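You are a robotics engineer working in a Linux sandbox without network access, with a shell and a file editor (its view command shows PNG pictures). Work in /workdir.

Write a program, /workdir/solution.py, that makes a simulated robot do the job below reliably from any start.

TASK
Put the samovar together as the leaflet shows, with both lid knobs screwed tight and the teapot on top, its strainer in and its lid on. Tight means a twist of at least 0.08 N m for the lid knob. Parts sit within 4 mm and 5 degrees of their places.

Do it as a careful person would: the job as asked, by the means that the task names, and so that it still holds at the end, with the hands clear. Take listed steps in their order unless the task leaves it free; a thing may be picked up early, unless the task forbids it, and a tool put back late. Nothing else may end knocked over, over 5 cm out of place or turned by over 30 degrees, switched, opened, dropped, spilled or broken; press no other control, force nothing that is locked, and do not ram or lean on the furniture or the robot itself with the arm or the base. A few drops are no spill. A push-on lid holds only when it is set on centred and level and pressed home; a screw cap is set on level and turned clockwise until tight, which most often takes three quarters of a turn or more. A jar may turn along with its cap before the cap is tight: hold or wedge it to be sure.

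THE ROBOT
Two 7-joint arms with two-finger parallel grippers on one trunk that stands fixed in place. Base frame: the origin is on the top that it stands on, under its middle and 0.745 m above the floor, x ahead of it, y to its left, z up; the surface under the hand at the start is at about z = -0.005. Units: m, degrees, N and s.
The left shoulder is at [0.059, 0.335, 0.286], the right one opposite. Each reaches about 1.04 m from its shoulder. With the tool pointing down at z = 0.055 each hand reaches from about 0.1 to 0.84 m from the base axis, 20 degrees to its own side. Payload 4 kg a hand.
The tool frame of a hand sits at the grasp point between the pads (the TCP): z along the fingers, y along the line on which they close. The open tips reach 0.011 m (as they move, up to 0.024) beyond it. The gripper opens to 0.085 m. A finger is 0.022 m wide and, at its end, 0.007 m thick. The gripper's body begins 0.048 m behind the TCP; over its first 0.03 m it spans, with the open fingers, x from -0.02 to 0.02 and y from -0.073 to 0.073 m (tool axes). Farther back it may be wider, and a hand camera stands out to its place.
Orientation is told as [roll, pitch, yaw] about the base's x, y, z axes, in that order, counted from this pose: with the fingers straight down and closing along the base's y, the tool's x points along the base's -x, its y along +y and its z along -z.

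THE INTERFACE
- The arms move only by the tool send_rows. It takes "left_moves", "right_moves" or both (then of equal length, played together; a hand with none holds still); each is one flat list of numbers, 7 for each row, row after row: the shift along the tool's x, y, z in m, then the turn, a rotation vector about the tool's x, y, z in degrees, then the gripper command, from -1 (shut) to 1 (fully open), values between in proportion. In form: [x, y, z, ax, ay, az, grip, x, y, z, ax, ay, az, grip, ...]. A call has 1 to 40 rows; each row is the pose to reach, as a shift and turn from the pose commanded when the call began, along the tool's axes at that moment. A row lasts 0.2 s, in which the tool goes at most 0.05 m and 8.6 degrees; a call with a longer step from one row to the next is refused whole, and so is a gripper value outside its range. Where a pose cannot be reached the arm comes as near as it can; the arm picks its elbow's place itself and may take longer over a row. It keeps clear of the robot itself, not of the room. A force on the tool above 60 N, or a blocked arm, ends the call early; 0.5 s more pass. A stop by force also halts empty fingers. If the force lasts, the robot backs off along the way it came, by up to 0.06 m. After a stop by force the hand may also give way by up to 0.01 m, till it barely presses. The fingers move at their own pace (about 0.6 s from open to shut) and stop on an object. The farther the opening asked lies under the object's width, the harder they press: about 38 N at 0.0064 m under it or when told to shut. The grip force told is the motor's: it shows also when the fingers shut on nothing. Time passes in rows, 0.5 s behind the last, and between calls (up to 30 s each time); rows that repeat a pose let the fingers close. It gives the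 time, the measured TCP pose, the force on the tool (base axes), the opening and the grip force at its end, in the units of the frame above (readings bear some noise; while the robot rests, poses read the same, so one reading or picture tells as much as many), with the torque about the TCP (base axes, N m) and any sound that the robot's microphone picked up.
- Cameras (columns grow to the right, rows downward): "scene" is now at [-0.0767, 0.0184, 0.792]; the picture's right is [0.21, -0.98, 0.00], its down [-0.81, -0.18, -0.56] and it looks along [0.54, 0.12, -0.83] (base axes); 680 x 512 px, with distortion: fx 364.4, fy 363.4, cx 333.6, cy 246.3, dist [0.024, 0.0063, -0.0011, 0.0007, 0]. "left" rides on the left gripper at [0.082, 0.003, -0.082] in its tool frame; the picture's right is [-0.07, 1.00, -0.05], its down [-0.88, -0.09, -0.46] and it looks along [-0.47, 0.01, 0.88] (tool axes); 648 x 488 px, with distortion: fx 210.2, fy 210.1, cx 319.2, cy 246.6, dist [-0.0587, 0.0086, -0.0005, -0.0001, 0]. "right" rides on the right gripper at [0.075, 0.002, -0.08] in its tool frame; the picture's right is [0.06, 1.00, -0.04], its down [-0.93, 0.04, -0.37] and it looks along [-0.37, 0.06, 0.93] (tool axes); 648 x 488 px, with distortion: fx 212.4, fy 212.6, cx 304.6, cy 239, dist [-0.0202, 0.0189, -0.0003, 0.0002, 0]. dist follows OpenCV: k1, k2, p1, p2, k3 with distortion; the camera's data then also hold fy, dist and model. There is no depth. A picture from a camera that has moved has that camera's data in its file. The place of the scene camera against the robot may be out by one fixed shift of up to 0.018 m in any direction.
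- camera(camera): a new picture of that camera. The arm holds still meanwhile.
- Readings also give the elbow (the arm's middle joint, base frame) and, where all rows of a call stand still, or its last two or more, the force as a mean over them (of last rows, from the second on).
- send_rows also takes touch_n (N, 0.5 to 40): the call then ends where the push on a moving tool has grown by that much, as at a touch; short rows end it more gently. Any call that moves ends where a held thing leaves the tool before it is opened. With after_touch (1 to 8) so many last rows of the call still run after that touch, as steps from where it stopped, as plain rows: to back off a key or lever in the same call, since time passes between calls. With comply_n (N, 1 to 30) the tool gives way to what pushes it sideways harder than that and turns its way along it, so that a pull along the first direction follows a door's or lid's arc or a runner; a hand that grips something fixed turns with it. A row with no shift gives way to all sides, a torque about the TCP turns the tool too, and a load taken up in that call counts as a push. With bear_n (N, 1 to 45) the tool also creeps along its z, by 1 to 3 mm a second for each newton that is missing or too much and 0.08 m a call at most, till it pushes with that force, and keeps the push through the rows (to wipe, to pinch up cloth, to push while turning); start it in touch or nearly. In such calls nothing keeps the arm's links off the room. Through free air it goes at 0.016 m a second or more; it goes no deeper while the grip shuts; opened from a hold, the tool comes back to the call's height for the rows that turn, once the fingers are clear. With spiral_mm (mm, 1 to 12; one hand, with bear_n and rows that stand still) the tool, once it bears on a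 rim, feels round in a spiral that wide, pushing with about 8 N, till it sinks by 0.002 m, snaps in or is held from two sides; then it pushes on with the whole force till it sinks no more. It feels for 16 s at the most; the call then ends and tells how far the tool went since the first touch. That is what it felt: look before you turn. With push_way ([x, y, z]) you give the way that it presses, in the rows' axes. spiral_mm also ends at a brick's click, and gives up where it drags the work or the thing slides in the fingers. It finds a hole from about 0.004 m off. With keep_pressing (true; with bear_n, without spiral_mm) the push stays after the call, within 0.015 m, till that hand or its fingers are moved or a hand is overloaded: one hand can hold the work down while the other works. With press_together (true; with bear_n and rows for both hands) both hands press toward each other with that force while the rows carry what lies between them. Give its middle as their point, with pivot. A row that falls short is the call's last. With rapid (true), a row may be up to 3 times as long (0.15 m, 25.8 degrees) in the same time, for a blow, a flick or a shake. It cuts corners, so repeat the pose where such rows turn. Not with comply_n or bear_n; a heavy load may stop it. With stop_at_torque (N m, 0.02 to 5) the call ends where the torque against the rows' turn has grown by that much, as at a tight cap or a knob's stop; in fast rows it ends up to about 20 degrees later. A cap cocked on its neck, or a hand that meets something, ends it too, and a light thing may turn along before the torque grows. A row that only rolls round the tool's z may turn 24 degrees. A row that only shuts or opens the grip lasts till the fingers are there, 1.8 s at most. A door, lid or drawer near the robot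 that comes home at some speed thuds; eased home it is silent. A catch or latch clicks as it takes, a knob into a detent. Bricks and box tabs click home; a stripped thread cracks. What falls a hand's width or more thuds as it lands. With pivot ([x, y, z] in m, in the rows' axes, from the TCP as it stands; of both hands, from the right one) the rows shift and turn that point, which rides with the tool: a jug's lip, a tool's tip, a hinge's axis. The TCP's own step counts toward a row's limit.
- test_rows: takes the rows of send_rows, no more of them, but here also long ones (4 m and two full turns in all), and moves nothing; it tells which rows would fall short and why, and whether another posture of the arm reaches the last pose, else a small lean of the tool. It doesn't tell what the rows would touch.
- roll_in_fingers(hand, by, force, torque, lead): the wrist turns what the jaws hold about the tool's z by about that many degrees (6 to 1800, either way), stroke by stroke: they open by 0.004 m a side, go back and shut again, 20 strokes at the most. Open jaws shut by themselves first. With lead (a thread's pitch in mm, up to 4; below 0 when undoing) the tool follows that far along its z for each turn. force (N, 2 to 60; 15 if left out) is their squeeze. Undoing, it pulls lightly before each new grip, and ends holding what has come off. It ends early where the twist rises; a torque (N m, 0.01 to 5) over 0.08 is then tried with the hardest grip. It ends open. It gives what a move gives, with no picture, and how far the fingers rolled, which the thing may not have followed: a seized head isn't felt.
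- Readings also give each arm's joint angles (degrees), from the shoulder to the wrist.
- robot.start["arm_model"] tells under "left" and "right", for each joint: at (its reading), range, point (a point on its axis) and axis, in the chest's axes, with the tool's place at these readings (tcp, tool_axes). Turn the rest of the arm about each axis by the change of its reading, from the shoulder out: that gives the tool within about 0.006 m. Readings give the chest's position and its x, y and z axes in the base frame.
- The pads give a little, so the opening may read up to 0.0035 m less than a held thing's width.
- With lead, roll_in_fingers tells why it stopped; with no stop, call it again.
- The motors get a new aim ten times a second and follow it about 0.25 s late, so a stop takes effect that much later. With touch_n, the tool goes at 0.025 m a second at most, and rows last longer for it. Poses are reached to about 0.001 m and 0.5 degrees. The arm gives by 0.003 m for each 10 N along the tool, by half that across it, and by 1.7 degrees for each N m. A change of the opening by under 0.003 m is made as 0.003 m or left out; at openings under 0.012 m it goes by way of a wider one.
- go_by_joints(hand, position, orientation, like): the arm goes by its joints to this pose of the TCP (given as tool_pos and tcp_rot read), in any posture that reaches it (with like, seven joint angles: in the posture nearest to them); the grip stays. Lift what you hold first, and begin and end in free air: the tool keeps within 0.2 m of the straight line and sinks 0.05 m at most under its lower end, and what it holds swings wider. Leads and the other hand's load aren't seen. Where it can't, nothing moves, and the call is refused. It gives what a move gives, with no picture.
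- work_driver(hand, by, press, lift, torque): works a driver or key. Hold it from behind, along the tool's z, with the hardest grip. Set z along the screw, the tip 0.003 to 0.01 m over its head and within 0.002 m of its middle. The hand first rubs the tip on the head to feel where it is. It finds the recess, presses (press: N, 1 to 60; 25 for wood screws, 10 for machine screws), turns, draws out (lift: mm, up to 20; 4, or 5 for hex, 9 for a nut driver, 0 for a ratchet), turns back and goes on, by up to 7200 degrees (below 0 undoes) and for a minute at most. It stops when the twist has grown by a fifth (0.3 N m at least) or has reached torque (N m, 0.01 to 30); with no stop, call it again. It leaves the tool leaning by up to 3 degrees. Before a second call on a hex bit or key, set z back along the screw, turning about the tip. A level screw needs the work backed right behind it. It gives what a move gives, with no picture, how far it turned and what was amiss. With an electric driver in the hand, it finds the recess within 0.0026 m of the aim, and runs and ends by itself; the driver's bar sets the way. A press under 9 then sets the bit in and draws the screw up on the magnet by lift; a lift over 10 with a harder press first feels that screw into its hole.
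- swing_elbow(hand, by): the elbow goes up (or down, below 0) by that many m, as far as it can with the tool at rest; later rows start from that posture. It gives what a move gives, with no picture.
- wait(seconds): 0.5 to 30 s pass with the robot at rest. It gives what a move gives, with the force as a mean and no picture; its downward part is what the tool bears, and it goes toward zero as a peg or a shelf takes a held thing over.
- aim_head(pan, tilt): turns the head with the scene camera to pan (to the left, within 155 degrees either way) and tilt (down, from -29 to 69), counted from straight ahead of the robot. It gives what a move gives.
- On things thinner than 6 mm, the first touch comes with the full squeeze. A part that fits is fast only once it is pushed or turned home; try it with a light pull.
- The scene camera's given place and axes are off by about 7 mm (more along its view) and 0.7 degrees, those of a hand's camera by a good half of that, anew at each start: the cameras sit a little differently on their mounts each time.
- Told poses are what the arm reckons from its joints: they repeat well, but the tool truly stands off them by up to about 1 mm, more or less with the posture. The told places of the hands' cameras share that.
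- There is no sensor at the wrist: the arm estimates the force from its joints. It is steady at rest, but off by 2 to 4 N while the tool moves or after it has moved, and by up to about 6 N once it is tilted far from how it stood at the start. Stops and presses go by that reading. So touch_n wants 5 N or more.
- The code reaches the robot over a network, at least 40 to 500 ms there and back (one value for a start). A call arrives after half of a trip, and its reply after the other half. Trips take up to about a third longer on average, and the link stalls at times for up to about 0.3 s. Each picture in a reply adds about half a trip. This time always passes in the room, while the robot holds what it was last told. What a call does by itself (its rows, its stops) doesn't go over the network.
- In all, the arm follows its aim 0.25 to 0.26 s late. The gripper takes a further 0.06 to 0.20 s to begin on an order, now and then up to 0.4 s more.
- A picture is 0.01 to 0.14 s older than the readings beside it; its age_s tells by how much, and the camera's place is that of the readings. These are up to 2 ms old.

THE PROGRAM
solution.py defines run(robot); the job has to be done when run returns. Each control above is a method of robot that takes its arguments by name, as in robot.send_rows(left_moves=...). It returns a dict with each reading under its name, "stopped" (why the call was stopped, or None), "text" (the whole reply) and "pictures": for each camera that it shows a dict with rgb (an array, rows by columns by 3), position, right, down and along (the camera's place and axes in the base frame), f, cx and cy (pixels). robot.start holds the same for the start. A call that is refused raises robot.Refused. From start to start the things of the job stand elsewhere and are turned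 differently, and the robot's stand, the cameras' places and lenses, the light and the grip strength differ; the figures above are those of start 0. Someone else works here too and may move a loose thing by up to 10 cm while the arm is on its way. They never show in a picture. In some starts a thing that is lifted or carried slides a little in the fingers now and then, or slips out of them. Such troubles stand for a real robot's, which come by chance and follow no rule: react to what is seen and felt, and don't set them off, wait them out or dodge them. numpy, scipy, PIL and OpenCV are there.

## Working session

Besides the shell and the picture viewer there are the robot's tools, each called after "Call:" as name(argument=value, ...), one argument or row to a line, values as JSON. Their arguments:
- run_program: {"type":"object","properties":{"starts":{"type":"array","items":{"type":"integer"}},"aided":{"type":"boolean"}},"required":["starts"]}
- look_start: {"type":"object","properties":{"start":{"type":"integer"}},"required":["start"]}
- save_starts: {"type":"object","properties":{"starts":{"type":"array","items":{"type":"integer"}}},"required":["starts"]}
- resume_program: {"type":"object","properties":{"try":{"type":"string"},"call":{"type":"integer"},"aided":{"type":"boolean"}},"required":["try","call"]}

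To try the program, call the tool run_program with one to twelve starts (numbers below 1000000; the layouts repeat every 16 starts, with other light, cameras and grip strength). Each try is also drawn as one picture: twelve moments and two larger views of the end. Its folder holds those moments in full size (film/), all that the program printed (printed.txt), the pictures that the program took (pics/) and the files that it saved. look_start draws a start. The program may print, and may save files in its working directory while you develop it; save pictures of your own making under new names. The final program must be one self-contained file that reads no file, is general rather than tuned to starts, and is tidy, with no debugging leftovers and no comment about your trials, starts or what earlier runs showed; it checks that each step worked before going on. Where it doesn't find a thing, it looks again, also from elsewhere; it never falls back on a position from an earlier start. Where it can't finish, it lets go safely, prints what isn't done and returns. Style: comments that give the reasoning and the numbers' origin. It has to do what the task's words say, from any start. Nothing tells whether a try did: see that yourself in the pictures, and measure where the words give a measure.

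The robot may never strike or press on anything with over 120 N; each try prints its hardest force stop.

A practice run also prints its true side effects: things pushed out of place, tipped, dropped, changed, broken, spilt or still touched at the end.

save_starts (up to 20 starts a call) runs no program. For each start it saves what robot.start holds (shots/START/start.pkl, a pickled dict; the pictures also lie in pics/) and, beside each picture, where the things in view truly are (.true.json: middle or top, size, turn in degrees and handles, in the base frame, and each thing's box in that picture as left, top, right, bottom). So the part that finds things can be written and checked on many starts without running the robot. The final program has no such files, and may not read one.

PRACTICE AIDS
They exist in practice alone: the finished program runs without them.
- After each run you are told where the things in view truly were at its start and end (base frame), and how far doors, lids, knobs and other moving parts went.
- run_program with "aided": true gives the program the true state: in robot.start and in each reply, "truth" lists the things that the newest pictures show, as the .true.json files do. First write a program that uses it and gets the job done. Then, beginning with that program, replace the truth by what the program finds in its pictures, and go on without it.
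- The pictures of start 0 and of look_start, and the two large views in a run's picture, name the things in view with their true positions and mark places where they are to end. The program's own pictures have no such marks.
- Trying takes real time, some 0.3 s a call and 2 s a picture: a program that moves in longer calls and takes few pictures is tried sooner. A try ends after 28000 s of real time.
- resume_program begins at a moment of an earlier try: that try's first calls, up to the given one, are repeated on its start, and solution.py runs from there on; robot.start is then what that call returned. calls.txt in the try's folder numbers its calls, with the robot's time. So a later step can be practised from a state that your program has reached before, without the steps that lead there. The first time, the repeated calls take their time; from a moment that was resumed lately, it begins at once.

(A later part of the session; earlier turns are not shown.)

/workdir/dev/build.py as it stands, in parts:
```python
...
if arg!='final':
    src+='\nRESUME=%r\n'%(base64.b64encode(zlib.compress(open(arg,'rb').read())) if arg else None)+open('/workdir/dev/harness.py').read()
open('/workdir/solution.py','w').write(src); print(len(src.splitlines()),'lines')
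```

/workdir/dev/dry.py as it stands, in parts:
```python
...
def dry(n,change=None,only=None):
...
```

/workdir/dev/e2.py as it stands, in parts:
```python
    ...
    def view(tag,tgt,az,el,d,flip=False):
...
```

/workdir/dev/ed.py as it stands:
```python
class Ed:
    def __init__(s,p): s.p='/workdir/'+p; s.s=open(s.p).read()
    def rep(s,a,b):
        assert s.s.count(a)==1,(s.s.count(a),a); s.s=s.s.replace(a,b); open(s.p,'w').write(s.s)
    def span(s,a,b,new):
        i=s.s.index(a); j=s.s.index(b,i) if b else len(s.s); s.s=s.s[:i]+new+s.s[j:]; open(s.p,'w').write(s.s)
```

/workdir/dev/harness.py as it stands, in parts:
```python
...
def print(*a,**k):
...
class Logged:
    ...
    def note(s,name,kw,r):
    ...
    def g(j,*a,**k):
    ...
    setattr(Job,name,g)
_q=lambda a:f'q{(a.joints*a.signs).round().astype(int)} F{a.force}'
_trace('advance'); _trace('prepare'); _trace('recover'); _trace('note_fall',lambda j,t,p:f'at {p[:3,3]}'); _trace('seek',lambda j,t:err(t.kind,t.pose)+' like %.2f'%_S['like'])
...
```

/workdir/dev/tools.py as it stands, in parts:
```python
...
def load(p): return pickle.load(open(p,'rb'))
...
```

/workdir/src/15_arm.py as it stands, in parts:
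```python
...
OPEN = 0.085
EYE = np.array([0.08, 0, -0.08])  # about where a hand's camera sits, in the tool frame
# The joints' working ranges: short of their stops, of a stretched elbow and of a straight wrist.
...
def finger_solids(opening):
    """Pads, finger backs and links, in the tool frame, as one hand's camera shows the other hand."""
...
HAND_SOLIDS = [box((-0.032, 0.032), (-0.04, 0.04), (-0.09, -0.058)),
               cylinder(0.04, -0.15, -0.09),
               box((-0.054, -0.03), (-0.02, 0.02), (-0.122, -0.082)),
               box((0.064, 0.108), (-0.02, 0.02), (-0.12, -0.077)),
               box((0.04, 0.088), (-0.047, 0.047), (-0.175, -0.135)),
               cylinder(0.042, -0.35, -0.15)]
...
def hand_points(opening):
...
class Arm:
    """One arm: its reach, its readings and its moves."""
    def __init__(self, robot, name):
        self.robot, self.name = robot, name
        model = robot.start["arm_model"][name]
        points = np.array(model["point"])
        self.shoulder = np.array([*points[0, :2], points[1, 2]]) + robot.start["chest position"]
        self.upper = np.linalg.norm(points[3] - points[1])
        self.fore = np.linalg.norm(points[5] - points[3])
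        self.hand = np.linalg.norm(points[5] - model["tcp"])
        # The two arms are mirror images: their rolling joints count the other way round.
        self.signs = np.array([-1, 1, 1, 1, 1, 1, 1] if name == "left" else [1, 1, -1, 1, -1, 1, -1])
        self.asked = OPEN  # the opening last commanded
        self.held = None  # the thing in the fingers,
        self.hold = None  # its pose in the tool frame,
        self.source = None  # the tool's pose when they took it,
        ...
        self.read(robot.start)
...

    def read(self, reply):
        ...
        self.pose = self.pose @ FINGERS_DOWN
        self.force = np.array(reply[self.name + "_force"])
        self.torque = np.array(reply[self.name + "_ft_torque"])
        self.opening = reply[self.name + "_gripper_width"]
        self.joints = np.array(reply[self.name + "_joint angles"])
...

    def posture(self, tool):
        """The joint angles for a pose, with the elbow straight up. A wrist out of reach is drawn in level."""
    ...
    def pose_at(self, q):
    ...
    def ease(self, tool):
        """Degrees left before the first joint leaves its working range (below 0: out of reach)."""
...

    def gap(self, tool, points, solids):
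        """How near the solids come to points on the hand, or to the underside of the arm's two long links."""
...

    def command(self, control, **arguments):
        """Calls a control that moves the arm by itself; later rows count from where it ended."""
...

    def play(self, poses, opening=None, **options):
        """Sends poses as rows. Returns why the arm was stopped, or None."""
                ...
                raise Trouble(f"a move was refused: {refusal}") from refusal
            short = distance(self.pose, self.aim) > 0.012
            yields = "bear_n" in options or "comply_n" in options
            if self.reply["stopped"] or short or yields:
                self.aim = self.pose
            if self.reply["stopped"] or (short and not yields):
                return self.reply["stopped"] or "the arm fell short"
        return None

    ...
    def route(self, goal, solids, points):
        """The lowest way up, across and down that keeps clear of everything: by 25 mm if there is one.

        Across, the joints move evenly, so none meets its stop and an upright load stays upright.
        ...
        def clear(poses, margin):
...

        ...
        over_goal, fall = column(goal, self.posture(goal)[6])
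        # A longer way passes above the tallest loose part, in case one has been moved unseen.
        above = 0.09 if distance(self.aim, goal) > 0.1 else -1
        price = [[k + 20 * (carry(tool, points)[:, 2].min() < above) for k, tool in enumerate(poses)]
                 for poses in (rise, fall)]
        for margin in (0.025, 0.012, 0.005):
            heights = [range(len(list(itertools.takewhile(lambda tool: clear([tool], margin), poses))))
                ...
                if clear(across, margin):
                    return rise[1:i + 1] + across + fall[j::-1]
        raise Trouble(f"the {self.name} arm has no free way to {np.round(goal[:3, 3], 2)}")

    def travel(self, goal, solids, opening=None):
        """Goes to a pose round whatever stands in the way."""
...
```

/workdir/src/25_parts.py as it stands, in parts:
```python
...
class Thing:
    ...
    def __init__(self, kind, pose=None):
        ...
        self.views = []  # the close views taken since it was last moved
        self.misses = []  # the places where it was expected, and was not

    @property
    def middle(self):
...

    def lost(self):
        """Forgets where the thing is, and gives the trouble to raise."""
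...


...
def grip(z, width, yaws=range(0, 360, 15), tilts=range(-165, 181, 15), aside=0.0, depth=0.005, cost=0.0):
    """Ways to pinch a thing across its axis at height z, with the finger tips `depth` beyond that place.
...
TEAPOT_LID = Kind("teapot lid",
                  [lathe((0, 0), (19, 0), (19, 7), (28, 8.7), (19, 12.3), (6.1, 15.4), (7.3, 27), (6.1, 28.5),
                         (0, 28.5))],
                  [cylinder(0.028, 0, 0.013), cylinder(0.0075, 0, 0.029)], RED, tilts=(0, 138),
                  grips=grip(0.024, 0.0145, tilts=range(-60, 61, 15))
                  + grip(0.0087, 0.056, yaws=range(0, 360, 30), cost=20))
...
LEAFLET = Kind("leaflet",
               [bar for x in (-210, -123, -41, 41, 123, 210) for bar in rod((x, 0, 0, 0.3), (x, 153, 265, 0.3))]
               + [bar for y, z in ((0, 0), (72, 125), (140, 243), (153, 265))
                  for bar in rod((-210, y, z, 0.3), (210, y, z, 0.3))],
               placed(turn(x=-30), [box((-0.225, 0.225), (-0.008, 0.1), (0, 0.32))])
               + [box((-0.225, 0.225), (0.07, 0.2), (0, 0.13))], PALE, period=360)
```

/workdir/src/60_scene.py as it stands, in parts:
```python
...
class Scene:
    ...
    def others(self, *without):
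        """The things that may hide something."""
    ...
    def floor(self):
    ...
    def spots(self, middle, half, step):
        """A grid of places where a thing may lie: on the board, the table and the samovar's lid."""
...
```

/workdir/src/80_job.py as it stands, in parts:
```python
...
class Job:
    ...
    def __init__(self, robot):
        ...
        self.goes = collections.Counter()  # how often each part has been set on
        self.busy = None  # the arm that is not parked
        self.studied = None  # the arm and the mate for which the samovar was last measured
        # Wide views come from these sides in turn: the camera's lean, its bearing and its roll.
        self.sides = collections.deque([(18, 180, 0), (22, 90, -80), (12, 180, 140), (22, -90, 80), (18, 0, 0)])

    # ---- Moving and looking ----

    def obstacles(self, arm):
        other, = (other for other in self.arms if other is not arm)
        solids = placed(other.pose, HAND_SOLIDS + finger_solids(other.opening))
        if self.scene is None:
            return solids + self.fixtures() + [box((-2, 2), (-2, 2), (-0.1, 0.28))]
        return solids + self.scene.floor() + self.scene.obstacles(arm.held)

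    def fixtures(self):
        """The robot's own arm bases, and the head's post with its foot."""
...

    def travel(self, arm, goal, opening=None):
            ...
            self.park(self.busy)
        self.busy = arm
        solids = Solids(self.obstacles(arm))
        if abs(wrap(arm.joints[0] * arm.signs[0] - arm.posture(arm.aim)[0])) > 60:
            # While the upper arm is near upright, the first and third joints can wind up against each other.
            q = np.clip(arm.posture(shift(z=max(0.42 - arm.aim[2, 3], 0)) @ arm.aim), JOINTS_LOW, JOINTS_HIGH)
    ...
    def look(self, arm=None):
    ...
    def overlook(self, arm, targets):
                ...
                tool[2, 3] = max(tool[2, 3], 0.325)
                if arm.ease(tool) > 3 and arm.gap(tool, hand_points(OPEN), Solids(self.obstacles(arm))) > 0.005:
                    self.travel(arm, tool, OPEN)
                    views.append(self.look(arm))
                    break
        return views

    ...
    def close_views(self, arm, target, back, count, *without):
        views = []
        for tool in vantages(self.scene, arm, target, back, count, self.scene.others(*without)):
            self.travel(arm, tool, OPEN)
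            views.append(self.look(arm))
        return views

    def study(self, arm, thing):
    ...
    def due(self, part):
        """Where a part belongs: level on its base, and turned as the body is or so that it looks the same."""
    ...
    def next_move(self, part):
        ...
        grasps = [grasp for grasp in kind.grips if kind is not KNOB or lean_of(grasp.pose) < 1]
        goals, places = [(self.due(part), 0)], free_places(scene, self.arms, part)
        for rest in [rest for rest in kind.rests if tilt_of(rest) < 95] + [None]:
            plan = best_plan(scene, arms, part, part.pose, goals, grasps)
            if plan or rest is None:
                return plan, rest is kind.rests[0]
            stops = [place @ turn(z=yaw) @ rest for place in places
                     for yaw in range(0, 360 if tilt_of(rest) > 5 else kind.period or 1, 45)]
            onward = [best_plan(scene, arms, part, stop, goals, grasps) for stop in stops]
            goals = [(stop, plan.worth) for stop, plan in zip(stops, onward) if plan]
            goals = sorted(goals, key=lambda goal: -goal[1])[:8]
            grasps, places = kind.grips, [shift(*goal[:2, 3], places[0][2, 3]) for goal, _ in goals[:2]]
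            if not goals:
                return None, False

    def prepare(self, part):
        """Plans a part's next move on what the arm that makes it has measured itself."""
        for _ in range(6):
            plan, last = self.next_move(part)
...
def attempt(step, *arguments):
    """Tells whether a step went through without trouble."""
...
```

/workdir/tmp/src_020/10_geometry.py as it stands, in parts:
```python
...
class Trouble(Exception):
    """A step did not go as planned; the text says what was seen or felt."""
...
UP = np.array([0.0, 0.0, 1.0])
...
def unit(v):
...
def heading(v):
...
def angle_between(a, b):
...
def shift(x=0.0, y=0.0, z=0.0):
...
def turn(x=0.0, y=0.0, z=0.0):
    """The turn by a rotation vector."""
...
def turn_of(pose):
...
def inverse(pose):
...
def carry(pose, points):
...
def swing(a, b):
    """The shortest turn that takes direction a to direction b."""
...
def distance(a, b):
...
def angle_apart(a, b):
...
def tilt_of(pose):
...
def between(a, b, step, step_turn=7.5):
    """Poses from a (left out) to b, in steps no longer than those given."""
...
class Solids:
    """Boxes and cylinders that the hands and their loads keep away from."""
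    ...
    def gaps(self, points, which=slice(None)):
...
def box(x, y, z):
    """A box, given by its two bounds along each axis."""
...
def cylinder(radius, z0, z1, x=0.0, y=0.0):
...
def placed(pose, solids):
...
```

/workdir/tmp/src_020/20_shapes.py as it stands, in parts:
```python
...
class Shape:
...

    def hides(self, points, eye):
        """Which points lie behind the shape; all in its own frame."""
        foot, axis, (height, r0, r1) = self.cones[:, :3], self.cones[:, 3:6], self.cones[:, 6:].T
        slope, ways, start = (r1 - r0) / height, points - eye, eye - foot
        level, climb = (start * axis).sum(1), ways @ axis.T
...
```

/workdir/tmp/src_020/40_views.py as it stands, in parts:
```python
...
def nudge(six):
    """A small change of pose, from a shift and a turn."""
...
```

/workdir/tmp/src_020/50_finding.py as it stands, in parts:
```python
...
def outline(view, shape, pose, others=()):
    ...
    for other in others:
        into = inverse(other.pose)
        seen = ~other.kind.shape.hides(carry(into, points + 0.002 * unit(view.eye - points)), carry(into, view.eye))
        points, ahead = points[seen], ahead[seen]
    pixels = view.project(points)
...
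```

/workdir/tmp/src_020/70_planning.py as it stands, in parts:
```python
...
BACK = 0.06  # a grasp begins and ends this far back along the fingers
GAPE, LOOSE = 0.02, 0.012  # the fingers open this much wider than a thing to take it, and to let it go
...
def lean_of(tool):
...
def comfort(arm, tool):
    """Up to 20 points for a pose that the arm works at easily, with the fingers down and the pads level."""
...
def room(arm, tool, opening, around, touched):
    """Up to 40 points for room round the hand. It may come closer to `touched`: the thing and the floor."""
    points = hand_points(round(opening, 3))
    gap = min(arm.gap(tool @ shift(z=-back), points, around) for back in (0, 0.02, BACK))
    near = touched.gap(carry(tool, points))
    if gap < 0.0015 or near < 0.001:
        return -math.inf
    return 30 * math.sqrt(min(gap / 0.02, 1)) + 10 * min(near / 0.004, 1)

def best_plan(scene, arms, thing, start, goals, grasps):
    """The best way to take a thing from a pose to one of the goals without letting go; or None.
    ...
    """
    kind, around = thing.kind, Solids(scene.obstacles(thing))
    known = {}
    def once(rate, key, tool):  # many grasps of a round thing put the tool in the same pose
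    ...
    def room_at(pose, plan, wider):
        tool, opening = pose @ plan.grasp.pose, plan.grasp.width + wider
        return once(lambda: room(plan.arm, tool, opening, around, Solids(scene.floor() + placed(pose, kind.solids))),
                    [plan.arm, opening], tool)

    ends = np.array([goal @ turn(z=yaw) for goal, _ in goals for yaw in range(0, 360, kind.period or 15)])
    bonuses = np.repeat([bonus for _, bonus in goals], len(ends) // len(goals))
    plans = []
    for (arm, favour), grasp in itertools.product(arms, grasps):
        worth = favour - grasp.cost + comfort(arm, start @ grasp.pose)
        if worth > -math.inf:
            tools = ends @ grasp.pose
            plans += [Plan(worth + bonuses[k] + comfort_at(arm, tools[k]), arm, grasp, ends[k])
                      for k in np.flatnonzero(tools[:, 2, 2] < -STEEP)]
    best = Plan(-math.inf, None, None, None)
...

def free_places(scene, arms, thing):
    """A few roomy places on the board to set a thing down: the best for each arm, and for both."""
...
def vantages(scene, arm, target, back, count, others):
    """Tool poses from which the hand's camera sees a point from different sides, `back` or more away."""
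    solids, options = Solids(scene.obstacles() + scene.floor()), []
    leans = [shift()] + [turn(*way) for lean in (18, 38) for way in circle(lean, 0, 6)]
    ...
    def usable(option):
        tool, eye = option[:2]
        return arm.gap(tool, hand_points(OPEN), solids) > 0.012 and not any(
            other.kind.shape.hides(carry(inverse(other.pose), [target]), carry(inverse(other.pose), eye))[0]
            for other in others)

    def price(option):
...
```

```bash
cd /workdir && cat dev/dry.py dev/fake.py
```

```text
"""Planning alone, on a kinematic robot with perfect sight: dry.py START..."""
exec(open('/workdir/dev/lab.py').read())
from fake import Fake
import traceback
def dry(n,change=None,only=None):
    F=Fake(n); j=Job(F); out=[]
    F.roll_in_fingers=lambda **k:{**F.r,'stopped':'twist','fingers rolled':1000}
    F.swing_elbow=F.go_by_joints=lambda **k:F.r
    B,tints,P=load(f'/workdir/data/scene{n}.pkl')
    for a in j.arms: j.park(a)
    j.look=lambda arm=None:types.SimpleNamespace(camera=arm and arm.name)
    if not only: out.append(f'{len(j.survey(B))}v')
    sc=j.scene=Scene(B,[],j.fixtures()); j.seats=seats_of(sc)
    for t,p in zip(sc.things,P): t.pose=p
    sc.pin_down=sc.pin_askew=lambda *a:True; globals()['still_there']=lambda *a:True
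    j.refit=j.level=j.check_hold=lambda *a:None
    globals()['fit']=lambda v,s,p,*a:p
    def close_on(a,t,g): a.grip(g.width)
    j.close_on=close_on; lower=j.lower; j.lower=lambda a,g,h:lower(a,shift(z=0.0015)@g,h)
    pick=j.pick
    def logged(a,t,g,c): out.append(f'{t.kind.name[:3]+t.kind.name[-1]}:{a.name[0]}{lean_of(t.pose@g.pose):.0f}/{lean_of(g.pose):.0f}'+'w'*(g.cost>5)); pick(a,t,g,c)
    j.pick=logged; t0=time.time()
    for k,part in enumerate(j.seats):
        try:
            if only and k not in only: raise StopIteration
            if change: change(j,part)
            for _ in range(6):
                if not j.sits(part): j.advance(part)
            if not j.sits(part): raise Trouble('loops')
        except StopIteration: pass
        except Trouble as e: out.append(f'<{e}>'); [setattr(a,'held',None) for a in j.arms]
        if part not in j.built: part.pose=j.due(part); j.built.append(part)
    return f'{F.r["t"]:.0f}s cpu{time.time()-t0:.0f} '+' '.join(out)
if __name__=='__main__':
    for n in map(int,sys.argv[1:]): print(n,dry(n),flush=True)
import pickle,sys,json,numpy as np
sys.path.insert(0,'/workdir'); sys.path.insert(0,'/workdir/dev')
from scipy.spatial.transform import Rotation as Rot
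import base
class Fake:
    class Refused(Exception): pass
    def __init__(s,n):
        s.start=pickle.load(open(f'/workdir/shots/{n}/start.pkl','rb')); s.r=dict(s.start)
        import tools
        s.start['truth']=s.r['truth']=[t for v in tools.truth(n).values() for t in v]
    def send_rows(s,left_moves=None,right_moves=None,**kw):
        h='left' if left_moves else 'right'; rows=np.reshape(left_moves or right_moves,(-1,7))
        p=np.array(s.r[h+'_tool_pos']); R=base.rpy2R(s.r[h+'_tcp_rot'])
        prev=np.zeros(7)
        for r in rows:
            assert np.linalg.norm(r[:3]-prev[:3])<0.05
            prev=r
        s.r=dict(s.r); p=p+R@r[:3]; R=R@Rot.from_rotvec(r[3:6],degrees=True).as_matrix()
        s.r[h+'_tool_pos']=list(p.round(4).tolist()); s.r[h+'_tcp_rot']=base.R2rpy(R).round(2).tolist(); s.r[h+'_gripper_width']=float((r[6]+1)*0.0425)
        q=base.posture(h,p,R)
        if q is not None: s.r[h+'_joint angles']=list(q)
        s.r['t']+=0.2*len(rows)+0.7
        return s.r
    def camera(s,camera): return s.r
```

```bash
cd /workdir && export OMP_NUM_THREADS=1 OPENBLAS_NUM_THREADS=1 && cat > tmp/link.py <<'E'
exec(open('/workdir/dev/lab.py').read())
D=pickle.load(open('tmp/elbow2.pkl','rb')); H=0.3095
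L={}
for d in sorted(glob.glob('runs/02[012]_*')):
    st=sorted(glob.glob(d+'/state*.pkl'))
    if st:
        p=load(st[0])['poses'][1]; L[d[-8:]]=Solids(placed(p,LEAFLET.solids))
out=[]
for d in D:
    if d['run'] in L:
        w=d['T'][:3,3]-H*d['T'][:3,2]; S=L[d['run']]
        out.append((S.gaps(np.linspace(d['sh'],d['elbow'],30)).min(),S.gaps(np.linspace(d['elbow'],w,30)).min(),d['run'],d['n'],round(d['sw'])))
out.sort(key=lambda o:min(o[:2]))
seen=collections.Counter()
for o in out[:120]:
    seen[o[2]]+=1
    if seen[o[2]]<12 and o[2] in('start208','start218') or seen[o[2]]<2: print('%.3f %.3f'%o[:2],*o[2:])
print([o for o in out if o[2]=='start208' and o[3] in (119,120,121,122)])
E
python3 tmp/link.py
```

```text
0.036 0.070 start208 252 61
0.036 0.070 start208 253 61
0.036 0.079 start218 259 57
0.036 0.079 start218 260 56
0.038 0.083 start218 283 55
0.038 0.081 start218 257 56
0.038 0.084 start218 284 54
0.038 0.080 start218 258 56
0.039 0.071 start208 250 61
0.039 0.071 start208 251 61
0.039 0.085 start218 282 55
0.040 0.086 start218 281 54
0.041 0.113 0_start1 202 63
0.041 0.058 start218 160 59
0.041 0.058 start218 161 59
0.041 0.085 start218 255 56
0.044 0.076 start208 248 61
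0.047 0.099 start208 119 47
0.047 0.100 start208 118 47
0.050 0.138 start223 254 52
0.050 0.102 start208 117 47
0.050 0.063 start208 254 61
0.050 0.103 start208 116 46
0.052 0.233 start108 154 -6
0.055 0.274 start217 116 37
0.055 0.186 start107 119 37
0.056 0.108 start208 114 46
0.057 0.079 start221 225 41
0.070 0.263 start212 87 -23
0.080 0.249 start211 184 20
0.082 0.243 _start14 271 21
0.132 0.082 start222 125 12
0.084 0.254 _start98 281 18
0.085 0.260 start210 342 12
[(np.float32(0.047014587), np.float32(0.0986053), 'start208', 119, 47), (np.float32(0.063770466), np.float32(0.097346224), 'start208', 120, 46), (np.float32(0.16494761), np.float32(0.37955725), 'start208', 121, 13)]
```

```bash
cd /workdir && cp -r src tmp/src_022 && cat > tmp/e.py <<'E'
import sys; sys.path.insert(0,'/workdir/dev')
from ed import Ed
a=Ed('src/15_arm.py')
a.rep('''        self.force = np.array(reply[self.name + "_force"])
        self.torque = np.array(reply[self.name + "_ft_torque"])
''','''        self.elbow = np.array(reply[self.name + "_elbow"])
''')
a.span('    def gap(self, tool, points, solids):','    def command(','''    def links(self, tool):
        """The shoulder, the elbow and the wrist for a pose, with the elbow straight up."""
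        pan, lean = self.posture(tool)[:2]
        elbow = self.shoulder + self.upper * (turn(z=pan) @ turn(y=lean))[:3, 2]
        return np.array([self.shoulder, elbow, carry(tool, -self.hand * UP)])

    def solids(self):
        """The room that the arm takes now. The robot refuses to bring the axes of two links within 0.13 m."""
        solids = placed(self.pose, HAND_SOLIDS + finger_solids(self.opening))
        for end in self.links(self.pose)[::2]:
            solids += placed(shift(*end) @ swing(UP, self.elbow - end),
                             [cylinder(0.14 - LINK, 0, math.dist(end, self.elbow) + 0.09)])
        return solids

    def gap(self, tool, points, solids):
        """How near the solids come to points on the hand, or to the arm from half way up its first link."""
        shoulder, elbow, wrist = self.links(tool)
        axes = np.vstack([np.linspace((shoulder + elbow) / 2, elbow, 7), np.linspace(elbow, wrist, 9)])
        return min(solids.gap(carry(tool, points)), solids.gaps(axes).min() - LINK)

''')
a.rep('''EYE = np.array(''','''LINK = 0.055  # the radius of the arm's long links
EYE = np.array(''')
a.rep('''            short = distance(self.pose, self.aim) > 0.012
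            yields = "bear_n" in options or "comply_n" in options
            if self.reply["stopped"] or short or yields:
                self.aim = self.pose
            if self.reply["stopped"] or (short and not yields):
                return self.reply["stopped"] or "the arm fell short"
''','''            if self.reply["stopped"] or distance(self.pose, self.aim) > 0.012:
                self.aim = self.pose
                return self.reply["stopped"] or "it fell short"
''')
a.rep('''        """The lowest way up, across and down that keeps clear of everything: by 25 mm if there is one.
''','''        """The lowest way up and across, and then down, that keeps clear of everything: by 25 mm if there is one.
''')
a.rep('''        # A longer way passes above the tallest loose part, in case one has been moved unseen.
        above = 0.09 if distance(self.aim, goal) > 0.1 else -1
        price = [[k + 20 * (carry(tool, points)[:, 2].min() < above) for k, tool in enumerate(poses)]
                 for poses in (rise, fall)]
''','''        # A longer way passes above the tallest loose part, in case one has been moved unseen. It also keeps the
        # wrist above the shoulder: the elbow swivels down as the hand turns, and has to stay above the leaflet.
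        long = distance(self.aim, goal) > 0.1 or angle_apart(self.aim, goal) > 30
        price = [[k + 20 * (long and (carry(tool, points)[:, 2].min() < 0.09 or self.links(tool)[2, 2] < 0.35))
                  for k, tool in enumerate(poses)] for poses in (rise, fall)]
''')
a.rep("return rise[1:i + 1] + across + fall[j::-1]","return rise[1:i + 1] + across + [fall[j]], fall[j::-1]")
a.span('    def travel(self',None,'''    def follow(self, way, opening):
        """Goes through poses in as few rows as their limits allow."""
        fine, rows = [self.aim], [self.aim]
        for tool in way:
            fine += between(fine[-1], tool, 0.006, 1.2)
        for tool, following in zip(fine[1:], fine[2:]):
            if distance(rows[-1], following) > 0.04 or angle_apart(rows[-1], following) > 8.4:
                rows.append(tool)
        stopped = self.play(rows[1:] + way[-1:], opening)
        if stopped:
            raise Trouble(f"the {self.name} arm stopped: {stopped}")
        # On long ways the robot's own aim strays by a few mm; its reading is off by up to 1 mm for friction.
        gap = inverse(self.aim) @ self.pose
        self.aim = self.aim @ nudge(0.6 * np.array([*gap[:3, 3], *turn_of(gap)]))

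    def travel(self, goal, solids, opening=None):
        """Goes to a pose round whatever stands in the way."""
        if distance(self.pose_at(self.posture(goal)), goal) > 0.005:
            raise Trouble(f"the {self.name} arm does not reach {np.round(goal[:3, 3], 2)}")
        points = self.points() if opening is None else np.vstack([self.points(), self.points(opening)])
        way, down = self.route(goal, solids, points)
        if self.links(goal)[1, 2] < 0.58:  # far out the elbow comes low, so it is first put up, as it was planned
            self.follow(way, opening)
            way = []
            if self.elbow[2] < self.links(self.aim)[1, 2] - 0.01:
                self.command("swing_elbow", by=0.2)
        self.follow(way + down, opening)
''')
j=Ed('src/80_job.py')
j.rep('''        solids = placed(other.pose, HAND_SOLIDS + finger_solids(other.opening))
        if self.scene is None:
            return solids + self.fixtures() + [box((-2, 2), (-2, 2), (-0.1, 0.28))]
        return solids + self.scene.floor() + self.scene.obstacles(arm.held)
''','''        if self.scene is None:
            return other.solids() + self.fixtures() + [box((-2, 2), (-2, 2), (-0.1, 0.28))]
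        return other.solids() + self.scene.floor() + self.scene.obstacles(arm.held)
''')
h=Ed('dev/harness.py')
h.rep("F{a.force}","F{np.array(a.reply[a.name+\"_force\"])}")
E
python3 tmp/e.py
```

```text
(no output)
```

```bash
cd /workdir && export OMP_NUM_THREADS=1 OPENBLAS_NUM_THREADS=1 && cat > tmp/e.py <<'E'
import sys; sys.path.insert(0,'/workdir/dev')
from ed import Ed
p=Ed('src/70_planning.py')
p.rep('''    gap = min(arm.gap(tool @ shift(z=-back), points, around) for back in (0, 0.02, BACK))
    near = touched.gap(carry(tool, points))
    if gap < 0.0015 or near < 0.001:
        return -math.inf
''','''    gap, near = 1, touched.gap(carry(tool, points))
    for up, back in ((0, 0), (0, 0.02), (0, BACK), (0.05, BACK), (0.1, BACK)):  # the way out
        gap = min(gap, arm.gap(shift(z=up) @ tool @ shift(z=-back), points, around))
        if gap < 0.0015 or near < 0.001:
            return -math.inf
''')
p.rep('''def free_places(''','''def rough_grips(thing):
    """Ways to pinch a thing by whatever stands out of it on two sides, to draw it from a tight corner."""
    grasps = []
    for yaw in range(0, 360, 15):
        points = carry(turn(z=-yaw) @ thing.pose, thing.kind.shape.corners[:, :3])
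        low, high = (points[side * points[:, 1] > (side * points[:, 1]).max() - 0.0005].mean(0) for side in (-1, 1))
        if high[1] - low[1] < OPEN - GAPE and angle_between(high - low, (0, 1, 0)) < 25:  # the pads' friction holds
            frame = inverse(thing.pose) @ turn(z=yaw) @ shift(*(low + high) / 2)
            grasps += [grasp._replace(pose=frame @ grasp.pose)
                       for grasp in grip(0, round(high[1] - low[1], 3), (0,), range(-60, 61, 10), cost=40)]
    return grasps


def free_places(''')
j=Ed('src/80_job.py')
j.span('        goals, places = [(self.due(part), 0)]','    def prepare(','''        goals, places = [(self.due(part), 0)], free_places(scene, self.arms, part)
        plan = best_plan(scene, arms, part, part.pose, goals, grasps)
        if plan:
            return plan, True
        for rest in [*kind.rests[:2], min(kind.rests, key=lambda rest: abs(tilt_of(rest) - tilt_of(part.pose)))]:
            stops = [place @ turn(z=yaw) @ rest for place in places
                     for yaw in range(0, 360 if tilt_of(rest) > 5 else kind.period or 1, 45)]
            onward = [best_plan(scene, arms, part, stop, goals, grasps) for stop in stops]
            goals = [(stop, plan.worth) for stop, plan in zip(stops, onward) if plan]
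            grasps = kind.grips
            plan = best_plan(scene, arms, part, part.pose, goals, grasps)
            if plan:
                return plan, False
            goals = sorted(goals, key=lambda goal: -goal[1])[:8]
        return best_plan(scene, arms, part, part.pose, [(stop, 0) for stop in stops], grasps + rough_grips(part)), False

''')
p.rep('''    ends = np.array([goal @ turn(z=yaw) for goal, _ in goals for yaw in range(0, 360, kind.period or 15)])
    bonuses = np.repeat([bonus for _, bonus in goals], len(ends) // len(goals))
''','''    yaws = range(0, 360, kind.period or 15)
    ends = np.reshape([goal @ turn(z=yaw) for goal, _ in goals for yaw in yaws], (-1, 4, 4))
    bonuses = np.repeat([bonus for _, bonus in goals], len(yaws))
''')
k=Ed('src/25_parts.py')
k.rep("RED, tilts=(0, 138),","RED, tilts=(0, 35, 138),")
E
python3 tmp/e.py; sed -i "s/        if q is not None: s.r\[h+'_joint angles'\]=list(q)/        if q is not None: s.r[h+'_joint angles']=list(q)\n        if hasattr(s,'hook'): s.hook(h,s.r)/" dev/fake.py
sed -i "s/    F.swing_elbow=F.go_by_joints=lambda \*\*k:F.r/    F.swing_elbow=F.go_by_joints=lambda **k:F.r\n    F.hook=lambda h,r:r.__setitem__(h+'_elbow',j.arms[h=='right'].links(tool_of(r,h))[1])/" dev/dry.py
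(timeout 560 python3 dev/dry.py 0 1 2 3 4 5 6 7 > tmp/o1.txt 2>&1 &) ; timeout 560 python3 dev/dry.py 8 9 10 11 12 13 14 15 > tmp/o2.txt 2>&1; sleep 5; cat tmp/o1.txt tmp/o2.txt
```

```text
0 656s cpu60 11v tape:r1/0w lidd:r0/0 lidb:r0/90 lidb:r45/45 lidb:r0/0 lidb:r15/105 lidb:r30/60 lidb:r0/0 cron:r0/0 teat:r0/0 strr:r15/15 tead:r15/15
1 672s cpu63 11v tape:r1/0w lidd:r0/0 lidb:r0/90 lidb:r45/45 lidb:r0/0 lidb:r0/90 lidb:r45/45 lidb:r0/0 cron:r0/0 teat:r0/0 strr:r15/15 tead:r0/0
2 676s cpu57 11v tape:r0/0w lidd:r1/0 lidb:r0/90 lidb:r45/45 lidb:r0/0 lidb:l21/90 lidb:l45/45 lidb:l0/0 cron:l0/0 teat:r1/0 strr:r1/0 tead:r18/45
3 661s cpu66 11v tape:r1/0w lidd:r0/0 lidb:r15/90 lidb:r30/60 lidb:r0/0 lidb:r15/105 lidb:r30/60 lidb:r0/0 cron:r0/0 teat:r0/0 strr:r15/15 tead:r15/15
4 628s cpu45 11v tape:r1/0w lidd:r0/0 lidb:r0/90 lidb:r30/60 lidb:r0/0 lidb:l45/45 lidb:l0/0 cron:l0/0 teat:r0/0 strr:r1/0 tead:r0/0
5 632s cpu42 11v tape:l0/0w lidd:r0/0 lidb:l30/60 lidb:l0/0 lidb:l0/90 lidb:l45/45 lidb:l0/0 cron:l0/0 teat:r0/0 strr:r0/0 tead:r15/15
6 630s cpu28 11v tape:r0/0w lidd:r0/0 lidb:l30/60 lidb:l0/0 lidb:l45/45 lidb:l0/0 cron:r0/0 teat:r1/0 strr:r15/15 tead:r0/0
8 630s cpu52 11v tape:l30/30w lidd:l10/10 lidb:l30/60 lidb:l0/0 lidb:l0/90 lidb:l45/45 lidb:l0/0 cron:r0/0 teat:r8/8 strr:l29/30 <the right arm has no free way to [0.12 0.2  0.08]>
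9 569s cpu26 10v tape:r1/0w lidd:r0/0 lidb:r45/45 lidb:r0/0 lidb:r45/45 lidb:r0/0 cron:r0/0 teat:r0/0 <the right arm has no free way to [0.18 0.23 0.1 ]> tead:r0/0
10 634s cpu50 10v tape:r0/0w lidd:r0/0 lidb:r0/90 lidb:r30/60 lidb:r0/0 lidb:r0/90 lidb:r30/60 lidb:r0/0 cron:r0/0 teat:r0/0 strr:r0/0 tead:r0/0
11 619s cpu39 11v tape:r0/0w lidd:r0/0 lidb:r45/135 lidb:r30/60 lidb:r0/0 lidb:r30/60 lidb:r0/0 cron:r1/0 teat:r1/0 strr:r15/15 tead:r0/0
12 653s cpu48 11v tape:l0/0w lidd:r0/0 lidb:l60/30 lidb:l0/0 lidb:l15/75 lidb:l45/45 lidb:l0/0 cron:r0/0 teat:r0/0 strr:r15/15 tead:r15/15
13 673s cpu59 11v tape:l1/0w lidd:r0/0 lidb:r15/105 lidb:r30/60 lidb:r0/0 lidb:r0/90 lidb:l30/60 lidb:l0/0 cron:r0/0 teat:r0/0 strr:r0/0 tead:r0/0
14 668s cpu42 11v tape:l0/0w lidd:r0/0 lidb:l30/120 lidb:r45/45 lidb:r0/0 lidb:l30/60 lidb:l0/0 cron:r0/0 teat:r0/0 strr:r15/15 tead:r15/15
15 628s cpu43 10v tape:r0/0w lidd:r0/0 lidb:l45/45 lidb:l0/0 lidb:r0/90 lidb:r45/45 lidb:r0/0 cron:r0/0 teat:r7/8 strr:r1/0 tead:r0/0
```

```bash
cd /workdir && export OMP_NUM_THREADS=1 OPENBLAS_NUM_THREADS=1 && tail -1 tmp/o1.txt; cat > tmp/e.py <<'E'
import sys; sys.path.insert(0,'/workdir/dev')
from ed import Ed
a=Ed('src/15_arm.py')
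a.rep('''        self.asked = OPEN  # the opening last commanded
''','''        self.neighbour = []  # the room that the other arm takes while it waits
        self.asked = OPEN  # the opening last commanded
''')
p=Ed('src/70_planning.py')
p.rep("kind, around = thing.kind, Solids(scene.obstacles(thing))","kind, around = thing.kind, {arm: Solids(scene.obstacles(thing) + arm.neighbour) for arm, _ in arms}")
p.rep('''        return once(lambda: room(plan.arm, tool, opening, around, Solids(scene.floor() + placed(pose, kind.solids))),
                    [plan.arm, opening], tool)''','''        return once(lambda: room(plan.arm, tool, opening, around[plan.arm],
                                 Solids(scene.floor() + placed(pose, kind.solids))), [plan.arm, opening], tool)''')
p.rep("Solids(scene.obstacles() + scene.floor()), []","Solids(scene.obstacles() + scene.floor() + arm.neighbour), []")
j=Ed('src/80_job.py')
j.span('    def obstacles(self, arm):','    def fixtures(','''    def obstacles(self, arm):
        if self.scene is None:  # nothing on the table is higher than the leaflet
            return Solids(arm.neighbour + self.fixtures() + [box((-2, 2), (-2, 2), (-0.1, 0.28))])
        return Solids(arm.neighbour + self.scene.floor() + self.scene.obstacles(arm.held))

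''')
j.rep('''        self.busy = arm
        solids = Solids(self.obstacles(arm))
''','''        self.busy = arm
        arm.neighbour, = (other.solids() for other in self.arms if other is not arm)
        solids = self.obstacles(arm)
''')
j.rep('''        self.busy = None

    def handiest''','''        self.busy = None
        for one, other in itertools.permutations(self.arms):
            one.neighbour = other.solids()

    def handiest''')
j.rep('''                if arm.ease(tool) > 3 and arm.gap(tool, hand_points(OPEN), Solids(self.obstacles(arm))) > 0.005:
                    self.travel(arm, tool, OPEN)
                    views.append(self.look(arm))
                    break
''','''                if arm.ease(tool) > 3 and arm.gap(tool, hand_points(OPEN), self.obstacles(arm)) > 0.01:
                    if attempt(self.travel, arm, tool, OPEN):  # the other views can do without this one
                        views.append(self.look(arm))
                    break
''')
E
python3 tmp/e.py
(timeout 560 python3 dev/dry.py 7 > tmp/o1.txt 2>&1 &) ; timeout 560 python3 dev/dry.py 8 9 > tmp/o2.txt 2>&1; sleep 5; cat tmp/o1.txt tmp/o2.txt
```

```text
6 630s cpu28 11v tape:r0/0w lidd:r0/0 lidb:l30/60 lidb:l0/0 lidb:l45/45 lidb:l0/0 cron:r0/0 teat:r1/0 strr:r15/15 tead:r0/0
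7 651s cpu66 11v tape:l1/0w lidd:l10/10 lidb:l0/90 lidb:l30/60 lidb:l0/0 lidb:l45/45 lidb:l0/0 cron:r0/0 teat:r8/8 strr:r15/15 tead:l15/15
7 651s cpu70 11v tape:l1/0w lidd:l10/10 lidb:l0/90 lidb:l30/60 lidb:l0/0 lidb:l45/45 lidb:l0/0 cron:r0/0 teat:r8/8 strr:r15/15 tead:l15/15
8 630s cpu72 11v tape:l30/30w lidd:l10/10 lidb:l30/60 lidb:l0/0 lidb:l0/90 lidb:l45/45 lidb:l0/0 cron:r0/0 teat:r8/8 strr:l29/30 <the right arm has no free way to [0.12 0.2  0.08]>
9 569s cpu26 10v tape:r1/0w lidd:r0/0 lidb:r45/45 lidb:r0/0 lidb:r45/45 lidb:r0/0 cron:r0/0 teat:r0/0 <the right arm has no free way to [0.18 0.23 0.1 ]> tead:r0/0
```

```bash
cd /workdir && export OMP_NUM_THREADS=1 OPENBLAS_NUM_THREADS=1 && cat > tmp/t1.py <<'E'
import sys; sys.argv=sys.argv[:1]
exec(open('/workdir/dev/dry.py').read())
route=Arm.route
def r2(s,goal,solids,points):
    try: return route(s,goal,solids,points)
    except Trouble:
        print('goal',goal[:3,3],lean_of(goal),s.posture(goal),'from',s.posture(s.aim))
        for z in np.arange(0,0.4,0.06):
            T=shift(z=z)@goal; g=solids.gaps(carry(T,points)).min(1); print(z,round(s.gap(T,points,solids),4),g.argmin(),g.min(),s.ease(T))
        raise
Arm.route=r2
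print(dry(9,only=[6])); print(dry(8,only=[7]))
E
python3 tmp/t1.py
```

```text
goal [0.175  0.2331 0.0977] 18.00000000000001 [  76.1618   38.2908    0.       97.1569    9.2585   27.3477 -111.424 ] from [ 67.424   47.7217   0.      76.5063  21.861   55.3916 -35.0352]
0.0 0.0128 24 0.012819141 15.347740767484733
0.06 0.0128 24 0.012819141 24.195604876227257
0.12 0.017 24 0.016985811 33.54220436307168
0.18 0.0122 17 0.012212798 43.280329342384796
0.24 0.0094 17 0.009385012 48.566960115500095
0.3 0.0095 17 0.009489551 37.788246578226406
0.36 0.0125 17 0.012516946 25.78031510658468
27s cpu3 <the right arm has no free way to [0.18 0.23 0.1 ]>
goal [0.1219 0.2001 0.0819] 0.0 [83.3241 43.6267  0.     85.6322  0.     50.7411 53.3241] from [ 54.6213  46.1405   0.      32.5378 -18.1573  99.108  -38.6255]
0.0 0.0157 24 0.015704095 38.74107486942399
0.06 -0.0115 24 -0.011492342 41.67594087438347
0.12 -0.016 24 -0.015991718 41.67594087438347
0.18 -0.016 24 -0.015991718 36.62336169894341
0.24 -0.01 17 -0.009985663 26.423413281836602
0.3 -0.0018 17 -0.0018442124 15.052814713306304
0.36 0.0086 17 0.008626491 0.9429617841144022
20s cpu2 <the right arm has no free way to [0.12 0.2  0.08]>
```

```bash
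cd /workdir && export OMP_NUM_THREADS=1 OPENBLAS_NUM_THREADS=1 && cat > tmp/e.py <<'E'
import sys; sys.path.insert(0,'/workdir/dev')
from ed import Ed
a=Ed('src/15_arm.py')
a.span('        for margin in (0.025, 0.012, 0.005):','        raise Trouble(f"the {self.name} arm has no free way','''        # A detour pans the arm toward its own side while the hand turns, away from the other arm.
        for detour, margin in itertools.product((0, 25 * np.sign(self.shoulder[1])), (0.025, 0.012, 0.005)):
            heights = [range(len(list(itertools.takewhile(lambda tool: clear([tool], margin), poses))))
                       for poses in (rise, fall)]
            for i, j in sorted(itertools.product(*heights), key=lambda ij: price[0][ij[0]] + price[1][ij[1]]):
                change = np.abs(over_goal[j] - over_start[i])
                count = math.ceil(max(change[:4].max() / 1.2, change.max() / 2.5, 2 * abs(detour), 1))
                postures = np.linspace(over_start[i], over_goal[j], count + 1)
                postures[:, 0] += detour * np.sin(np.linspace(0, np.pi, count + 1))
                if all(clear(map(self.pose_at, postures[1:-1:stride]), margin) for stride in (7, 1)):  # coarsely first
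                    return [*rise[1:i + 1], *map(self.pose_at, postures[1:-1]), fall[j]], fall[j::-1]
''')
p=Ed('src/70_planning.py')
p.rep('''        return arm.gap(tool, hand_points(OPEN), solids) > 0.012 and not any(
            other.kind.shape.hides(carry(inverse(other.pose), [target]), carry(inverse(other.pose), eye))[0]
            for other in others)
''','''        return (all(arm.gap(shift(z=up) @ tool, hand_points(OPEN), solids) > 0.012 for up in (0, 0.08, 0.2))
                and not any(other.hides([target], eye)[0] for other in others))
''')
p.rep('''        worth = favour - grasp.cost + comfort(arm, start @ grasp.pose)
        if worth > -math.inf:
''','''        worth = favour - grasp.cost + comfort(arm, start @ grasp.pose)
        if worth > -math.inf:
            worth -= 40 * sum(tried is arm and distance(tool, start @ grasp.pose) < 0.025
                              and angle_apart(tool, start @ grasp.pose) < 35 for tried, tool in thing.tries)
''')
k=Ed('src/25_parts.py')
k.rep('''        self.misses = []  # the places where it was expected, and was not
''','''        self.misses = []  # the places where it was expected, and was not
        self.tries = []  # the arms and tool poses that have gone for it; if it is still there, they did not do
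''')
k.rep('''    def lost(self):''','''    def hides(self, points, eye):
        return self.kind.shape.hides(carry(inverse(self.pose), points), carry(inverse(self.pose), eye))

    def lost(self):''')
f=Ed('src/50_finding.py')
f.rep('''        into = inverse(other.pose)
        seen = ~other.kind.shape.hides(carry(into, points + 0.002 * unit(view.eye - points)), carry(into, view.eye))
''','''        seen = ~other.hides(points + 0.002 * unit(view.eye - points), view.eye)
''')
j=Ed('src/80_job.py')
j.rep('''        for tool in vantages(self.scene, arm, target, back, count, self.scene.others(*without)):
            self.travel(arm, tool, OPEN)
            views.append(self.look(arm))
        return views
''','''        for tool in vantages(self.scene, arm, target, back, count + 2, self.scene.others(*without)):
            if len(views) < count and attempt(self.travel, arm, tool, OPEN):
                views.append(self.look(arm))
        return views
''')
E
python3 tmp/e.py
cat > dev/mc.py <<'E'
"""mc.py PARTINDEX MODE SEED N: a part lies anywhere (MODE near: beside the body) in any rest."""
import sys; A=sys.argv[1:]; sys.argv=sys.argv[:1]
exec(open('/workdir/dev/dry.py').read())
k,mode,seed,N=int(A[0]),A[1],int(A[2]),int(A[3])
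for i in range(seed,seed+N):
    rng=np.random.default_rng(i); n=int(rng.integers(16)); note=[]
    def change(j,part):
        sc=j.scene; kind=part.kind; S=Solids(sc.obstacles(part))
        while True:
            rest=kind.rests[-1 if kind is TEAPOT_LID else min(len(kind.rests)-1,int(rng.choice([1,1,1,1,2,3])))]
            if mode=='near': p=carry(sc.body.pose@turn(z=rng.uniform(0,360)),[rng.uniform(0.07,0.15),0,0])
            else: p=carry(sc.board,[rng.uniform(-0.42,0.42),rng.uniform(-0.19,0.22),0])
            p=sc.spots(p,(0,0),0.01)[0]; P=shift(*p)@turn(z=rng.uniform(0,360))@rest
            if p[2]<0.05 and S.gap(carry(P,kind.skin))>0.001: break
        part.pose=P; note.append(f'{carry(inverse(sc.body.pose),p)[:2].round(3)} {p[:2].round(2)} t{tilt_of(P):.0f} h{heading((inverse(sc.body.pose)@P)[:,2]):.0f}')
    r=dry(n,change,[k]); print(i,n,*note,r,flush=True)
E
(timeout 570 python3 dev/mc.py 2 near 0 24 > tmp/o1.txt 2>&1 &) ; timeout 570 python3 dev/mc.py 2 far 100 24 > tmp/o2.txt 2>&1; sleep 5; cat tmp/o1.txt tmp/o2.txt
```

```text
0 13 [ 0.101 -0.062] [0.36 0.09] t90 h34 229s cpu84 lidb:r20/93w lidb:r0/90 lidb:r45/45 lidb:r0/0
1 7 [ 0.078 -0.025] [0.43 0.13] t90 h77 20s cpu77 <no hand can take the lid knob where it lies>
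2 13 [-0.041  0.129] [ 0.34 -0.15] t90 h164 201s cpu59 lidb:l10/88w lidb:l30/60 lidb:l0/0
3 12 [0.011 0.134] [ 0.29 -0.11] t90 h-17 249s cpu82 lidb:l30/76w lidb:r0/90 lidb:r30/60 lidb:r0/0
4 11 [-0.148 -0.011] [ 0.52 -0.13] t180 h126 200s cpu21 lidb:r45/135 lidb:r30/60 lidb:r0/0
5 10 [ 0.04  -0.104] [0.42 0.02] t180 h138 37s cpu21 lidb:r45/135 <the right arm has no free way to [ 0.6  -0.07  0.04]>
6 7 [-0.055  0.083] [0.55 0.01] t90 h-130 239s cpu110 lidb:r30/97w lidb:l15/105 lidb:l45/45 lidb:l0/0
7 15 [ 0.105 -0.079] [0.36 0.05] t90 h-148 197s cpu62 lidb:r20/93w lidb:r30/60 lidb:r0/0
8 11 [ 0.095 -0.008] [0.34 0.03] t90 h56 27s cpu47 <no hand can take the lid knob where it lies>
100 12 [ 0.08  -0.131] [0.43 0.13] t180 h142 209s cpu33 lidb:l45/135 lidb:r45/45 lidb:r0/0
101 4 [-0.119  0.072] [ 0.43 -0.18] t180 h123 202s cpu38 lidb:r45/135 lidb:r45/45 lidb:r0/0
102 7 [0.071 0.089] [0.43 0.02] t90 h-158 210s cpu50 lidb:l30/120 lidb:r45/45 lidb:r0/0
103 8 [-0.232 -0.175] [0.76 0.27] t90 h43 203s cpu26 lidb:l0/90 lidb:l45/45 lidb:l0/0
104 11 [ 0.161 -0.159] [0.39 0.19] t180 h126 208s cpu25 lidb:l45/135 lidb:r30/60 lidb:r0/0
105 4 [ 0.412 -0.208] [0.29 0.4 ] t90 h-39 171s cpu7 lidb:l45/45 lidb:l0/0
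106 8 [-0.387 -0.199] [0.91 0.29] t180 h137 22s cpu99 <no hand can take the lid knob where it lies>
107 1 [-0.357 -0.079] [ 0.73 -0.23] t90 h126 179s cpu7 lidb:r45/45 lidb:r0/0
108 0 [-0.357 -0.054] [ 0.71 -0.23] t180 h133 215s cpu20 lidb:l45/135 lidb:r45/45 lidb:r0/0
109 8 [-0.257 -0.187] [0.78 0.28] t90 h-85 197s cpu17 lidb:l15/90 lidb:l45/45 lidb:l0/0
110 9 [ 0.315 -0.22 ] [0.29 0.3 ] t90 h33 191s cpu21 lidb:r0/90 lidb:r30/60 lidb:r0/0
111 7 [-0.279 -0.042] [0.79 0.12] t90 h-28 178s cpu7 lidb:l30/60 lidb:l0/0
112 3 [0.287 0.079] [0.14 0.06] t90 h135 213s cpu56 lidb:r10/89w lidb:r30/60 lidb:r0/0
113 4 [-0.294 -0.191] [ 0.74 -0.14] t90 h-2 169s cpu6 lidb:r45/45 lidb:r0/0
114 2 [-0.302 -0.072] [ 0.62 -0.2 ] t180 h127 206s cpu28 lidb:l45/135 lidb:r45/45 lidb:r0/0
115 10 [ 0.086 -0.025] [ 0.34 -0.01] t180 h138 30s cpu19 lidb:r45/135 <the right arm has no free way to [ 0.6  -0.07  0.04]>
116 3 [ 0.082 -0.125] [0.43 0.09] t90 h-34 236s cpu82 lidb:r10/82w lidb:r0/90 lidb:r30/60 lidb:r0/0
```

```bash
cd /workdir && export OMP_NUM_THREADS=1 OPENBLAS_NUM_THREADS=1 && pkill -f dev/mc.py; timeout 500 python3 -m cProfile -s cumtime dev/mc.py 2 near 8 1 | head -50 | cut -c1-150
```

```text
8 11 [ 0.095 -0.008] [0.34 0.03] t90 h56 27s cpu61 <no hand can take the lid knob where it lies>
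         53889637 function calls (52536068 primitive calls) in 61.513 seconds

   Ordered by: cumulative time

   ncalls  tottime  percall  cumtime  percall filename:lineno(function)
    541/1    0.007    0.000   61.669   61.669 {built-in method builtins.exec}
        1    0.000    0.000   61.669   61.669 mc.py:1(<module>)
        1    0.000    0.000   60.876   60.876 <string>:5(dry)
        1    0.000    0.000   60.669   60.669 80_job.py:445(advance)
        1    0.000    0.000   60.669   60.669 80_job.py:278(prepare)
        2    0.126    0.063   57.680   28.840 80_job.py:252(next_move)
      112    1.375    0.012   57.453    0.513 70_planning.py:38(best_plan)
   681335    1.471    0.000   50.558    0.000 70_planning.py:46(once)
   553832    1.150    0.000   39.600    0.000 70_planning.py:16(comfort)
   589520    0.268    0.000   38.225    0.000 70_planning.py:52(comfort_at)
   342744    0.115    0.000   35.475    0.000 70_planning.py:53(<lambda>)
   790347   10.963    0.000   33.668    0.000 15_arm.py:77(posture)
1957038/621246    0.502    0.000   31.870    0.000 {built-in method builtins.min}
   890528    0.274    0.000   31.567    0.000 70_planning.py:20(<genexpr>)
   669284    1.794    0.000   31.360    0.000 15_arm.py:95(ease)
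  1624104    3.187    0.000   14.505    0.000 10_geometry.py:48(turn)
     5988    0.066    0.000   13.663    0.002 15_arm.py:119(gap)
    24146    3.538    0.000   12.902    0.001 10_geometry.py:121(gaps)
     9077    0.157    0.000   12.839    0.001 10_geometry.py:130(gap)
    91815    0.176    0.000   12.777    0.000 70_planning.py:55(room_at)
     3088    0.018    0.000   12.222    0.004 70_planning.py:57(<lambda>)
     3088    0.040    0.000   11.922    0.004 70_planning.py:27(room)
   797100   10.110    0.000   10.110    0.000 {method 'reduce' of 'numpy.ufunc' objects}
  1624104    8.453    0.000    8.453    0.000 {Rodrigues}
    34894    0.018    0.000    6.553    0.000 {method 'max' of 'numpy.ndarray' objects}
    34894    0.010    0.000    6.534    0.000 _methods.py:41(_amax)
  2125615    2.752    0.000    3.781    0.000 _twodim_base_impl.py:176(eye)
   909874    0.733    0.000    3.519    0.000 fromnumeric.py:2241(clip)
    40571    0.361    0.000    3.023    0.000 _linalg.py:2623(norm)
        1    0.000    0.000    2.989    2.989 80_job.py:159(study)
        1    0.000    0.000    2.989    2.989 80_job.py:152(close_views)
  776/733    0.001    0.000    2.925    0.004 {built-in method builtins.all}
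   921510    0.413    0.000    2.813    0.000 fromnumeric.py:51(_wrapfunc)
   909858    0.674    0.000    2.220    0.000 {method 'clip' of 'numpy.generic' objects}
  2371041    1.524    0.000    2.090    0.000 15_arm.py:81(<genexpr>)
        1    0.004    0.004    1.766    1.766 70_planning.py:114(vantages)
      585    0.003    0.000    1.649    0.003 70_planning.py:123(usable)
     1186    0.004    0.000    1.642    0.001 70_planning.py:125(<genexpr>)
  2371982    0.949    0.000    1.609    0.000 10_geometry.py:34(heading)
       72    0.005    0.000    1.582    0.022 __init__.py:1(<module>)
   909874    1.545    0.000    1.545    0.000 _methods.py:98(_clip)
        4    0.000    0.000    1.421    0.355 80_job.py:57(travel)
        5    0.000    0.000    1.416    0.283 15_arm.py:220(travel)
        5    0.002    0.000    1.347    0.269 15_arm.py:165(route)
```

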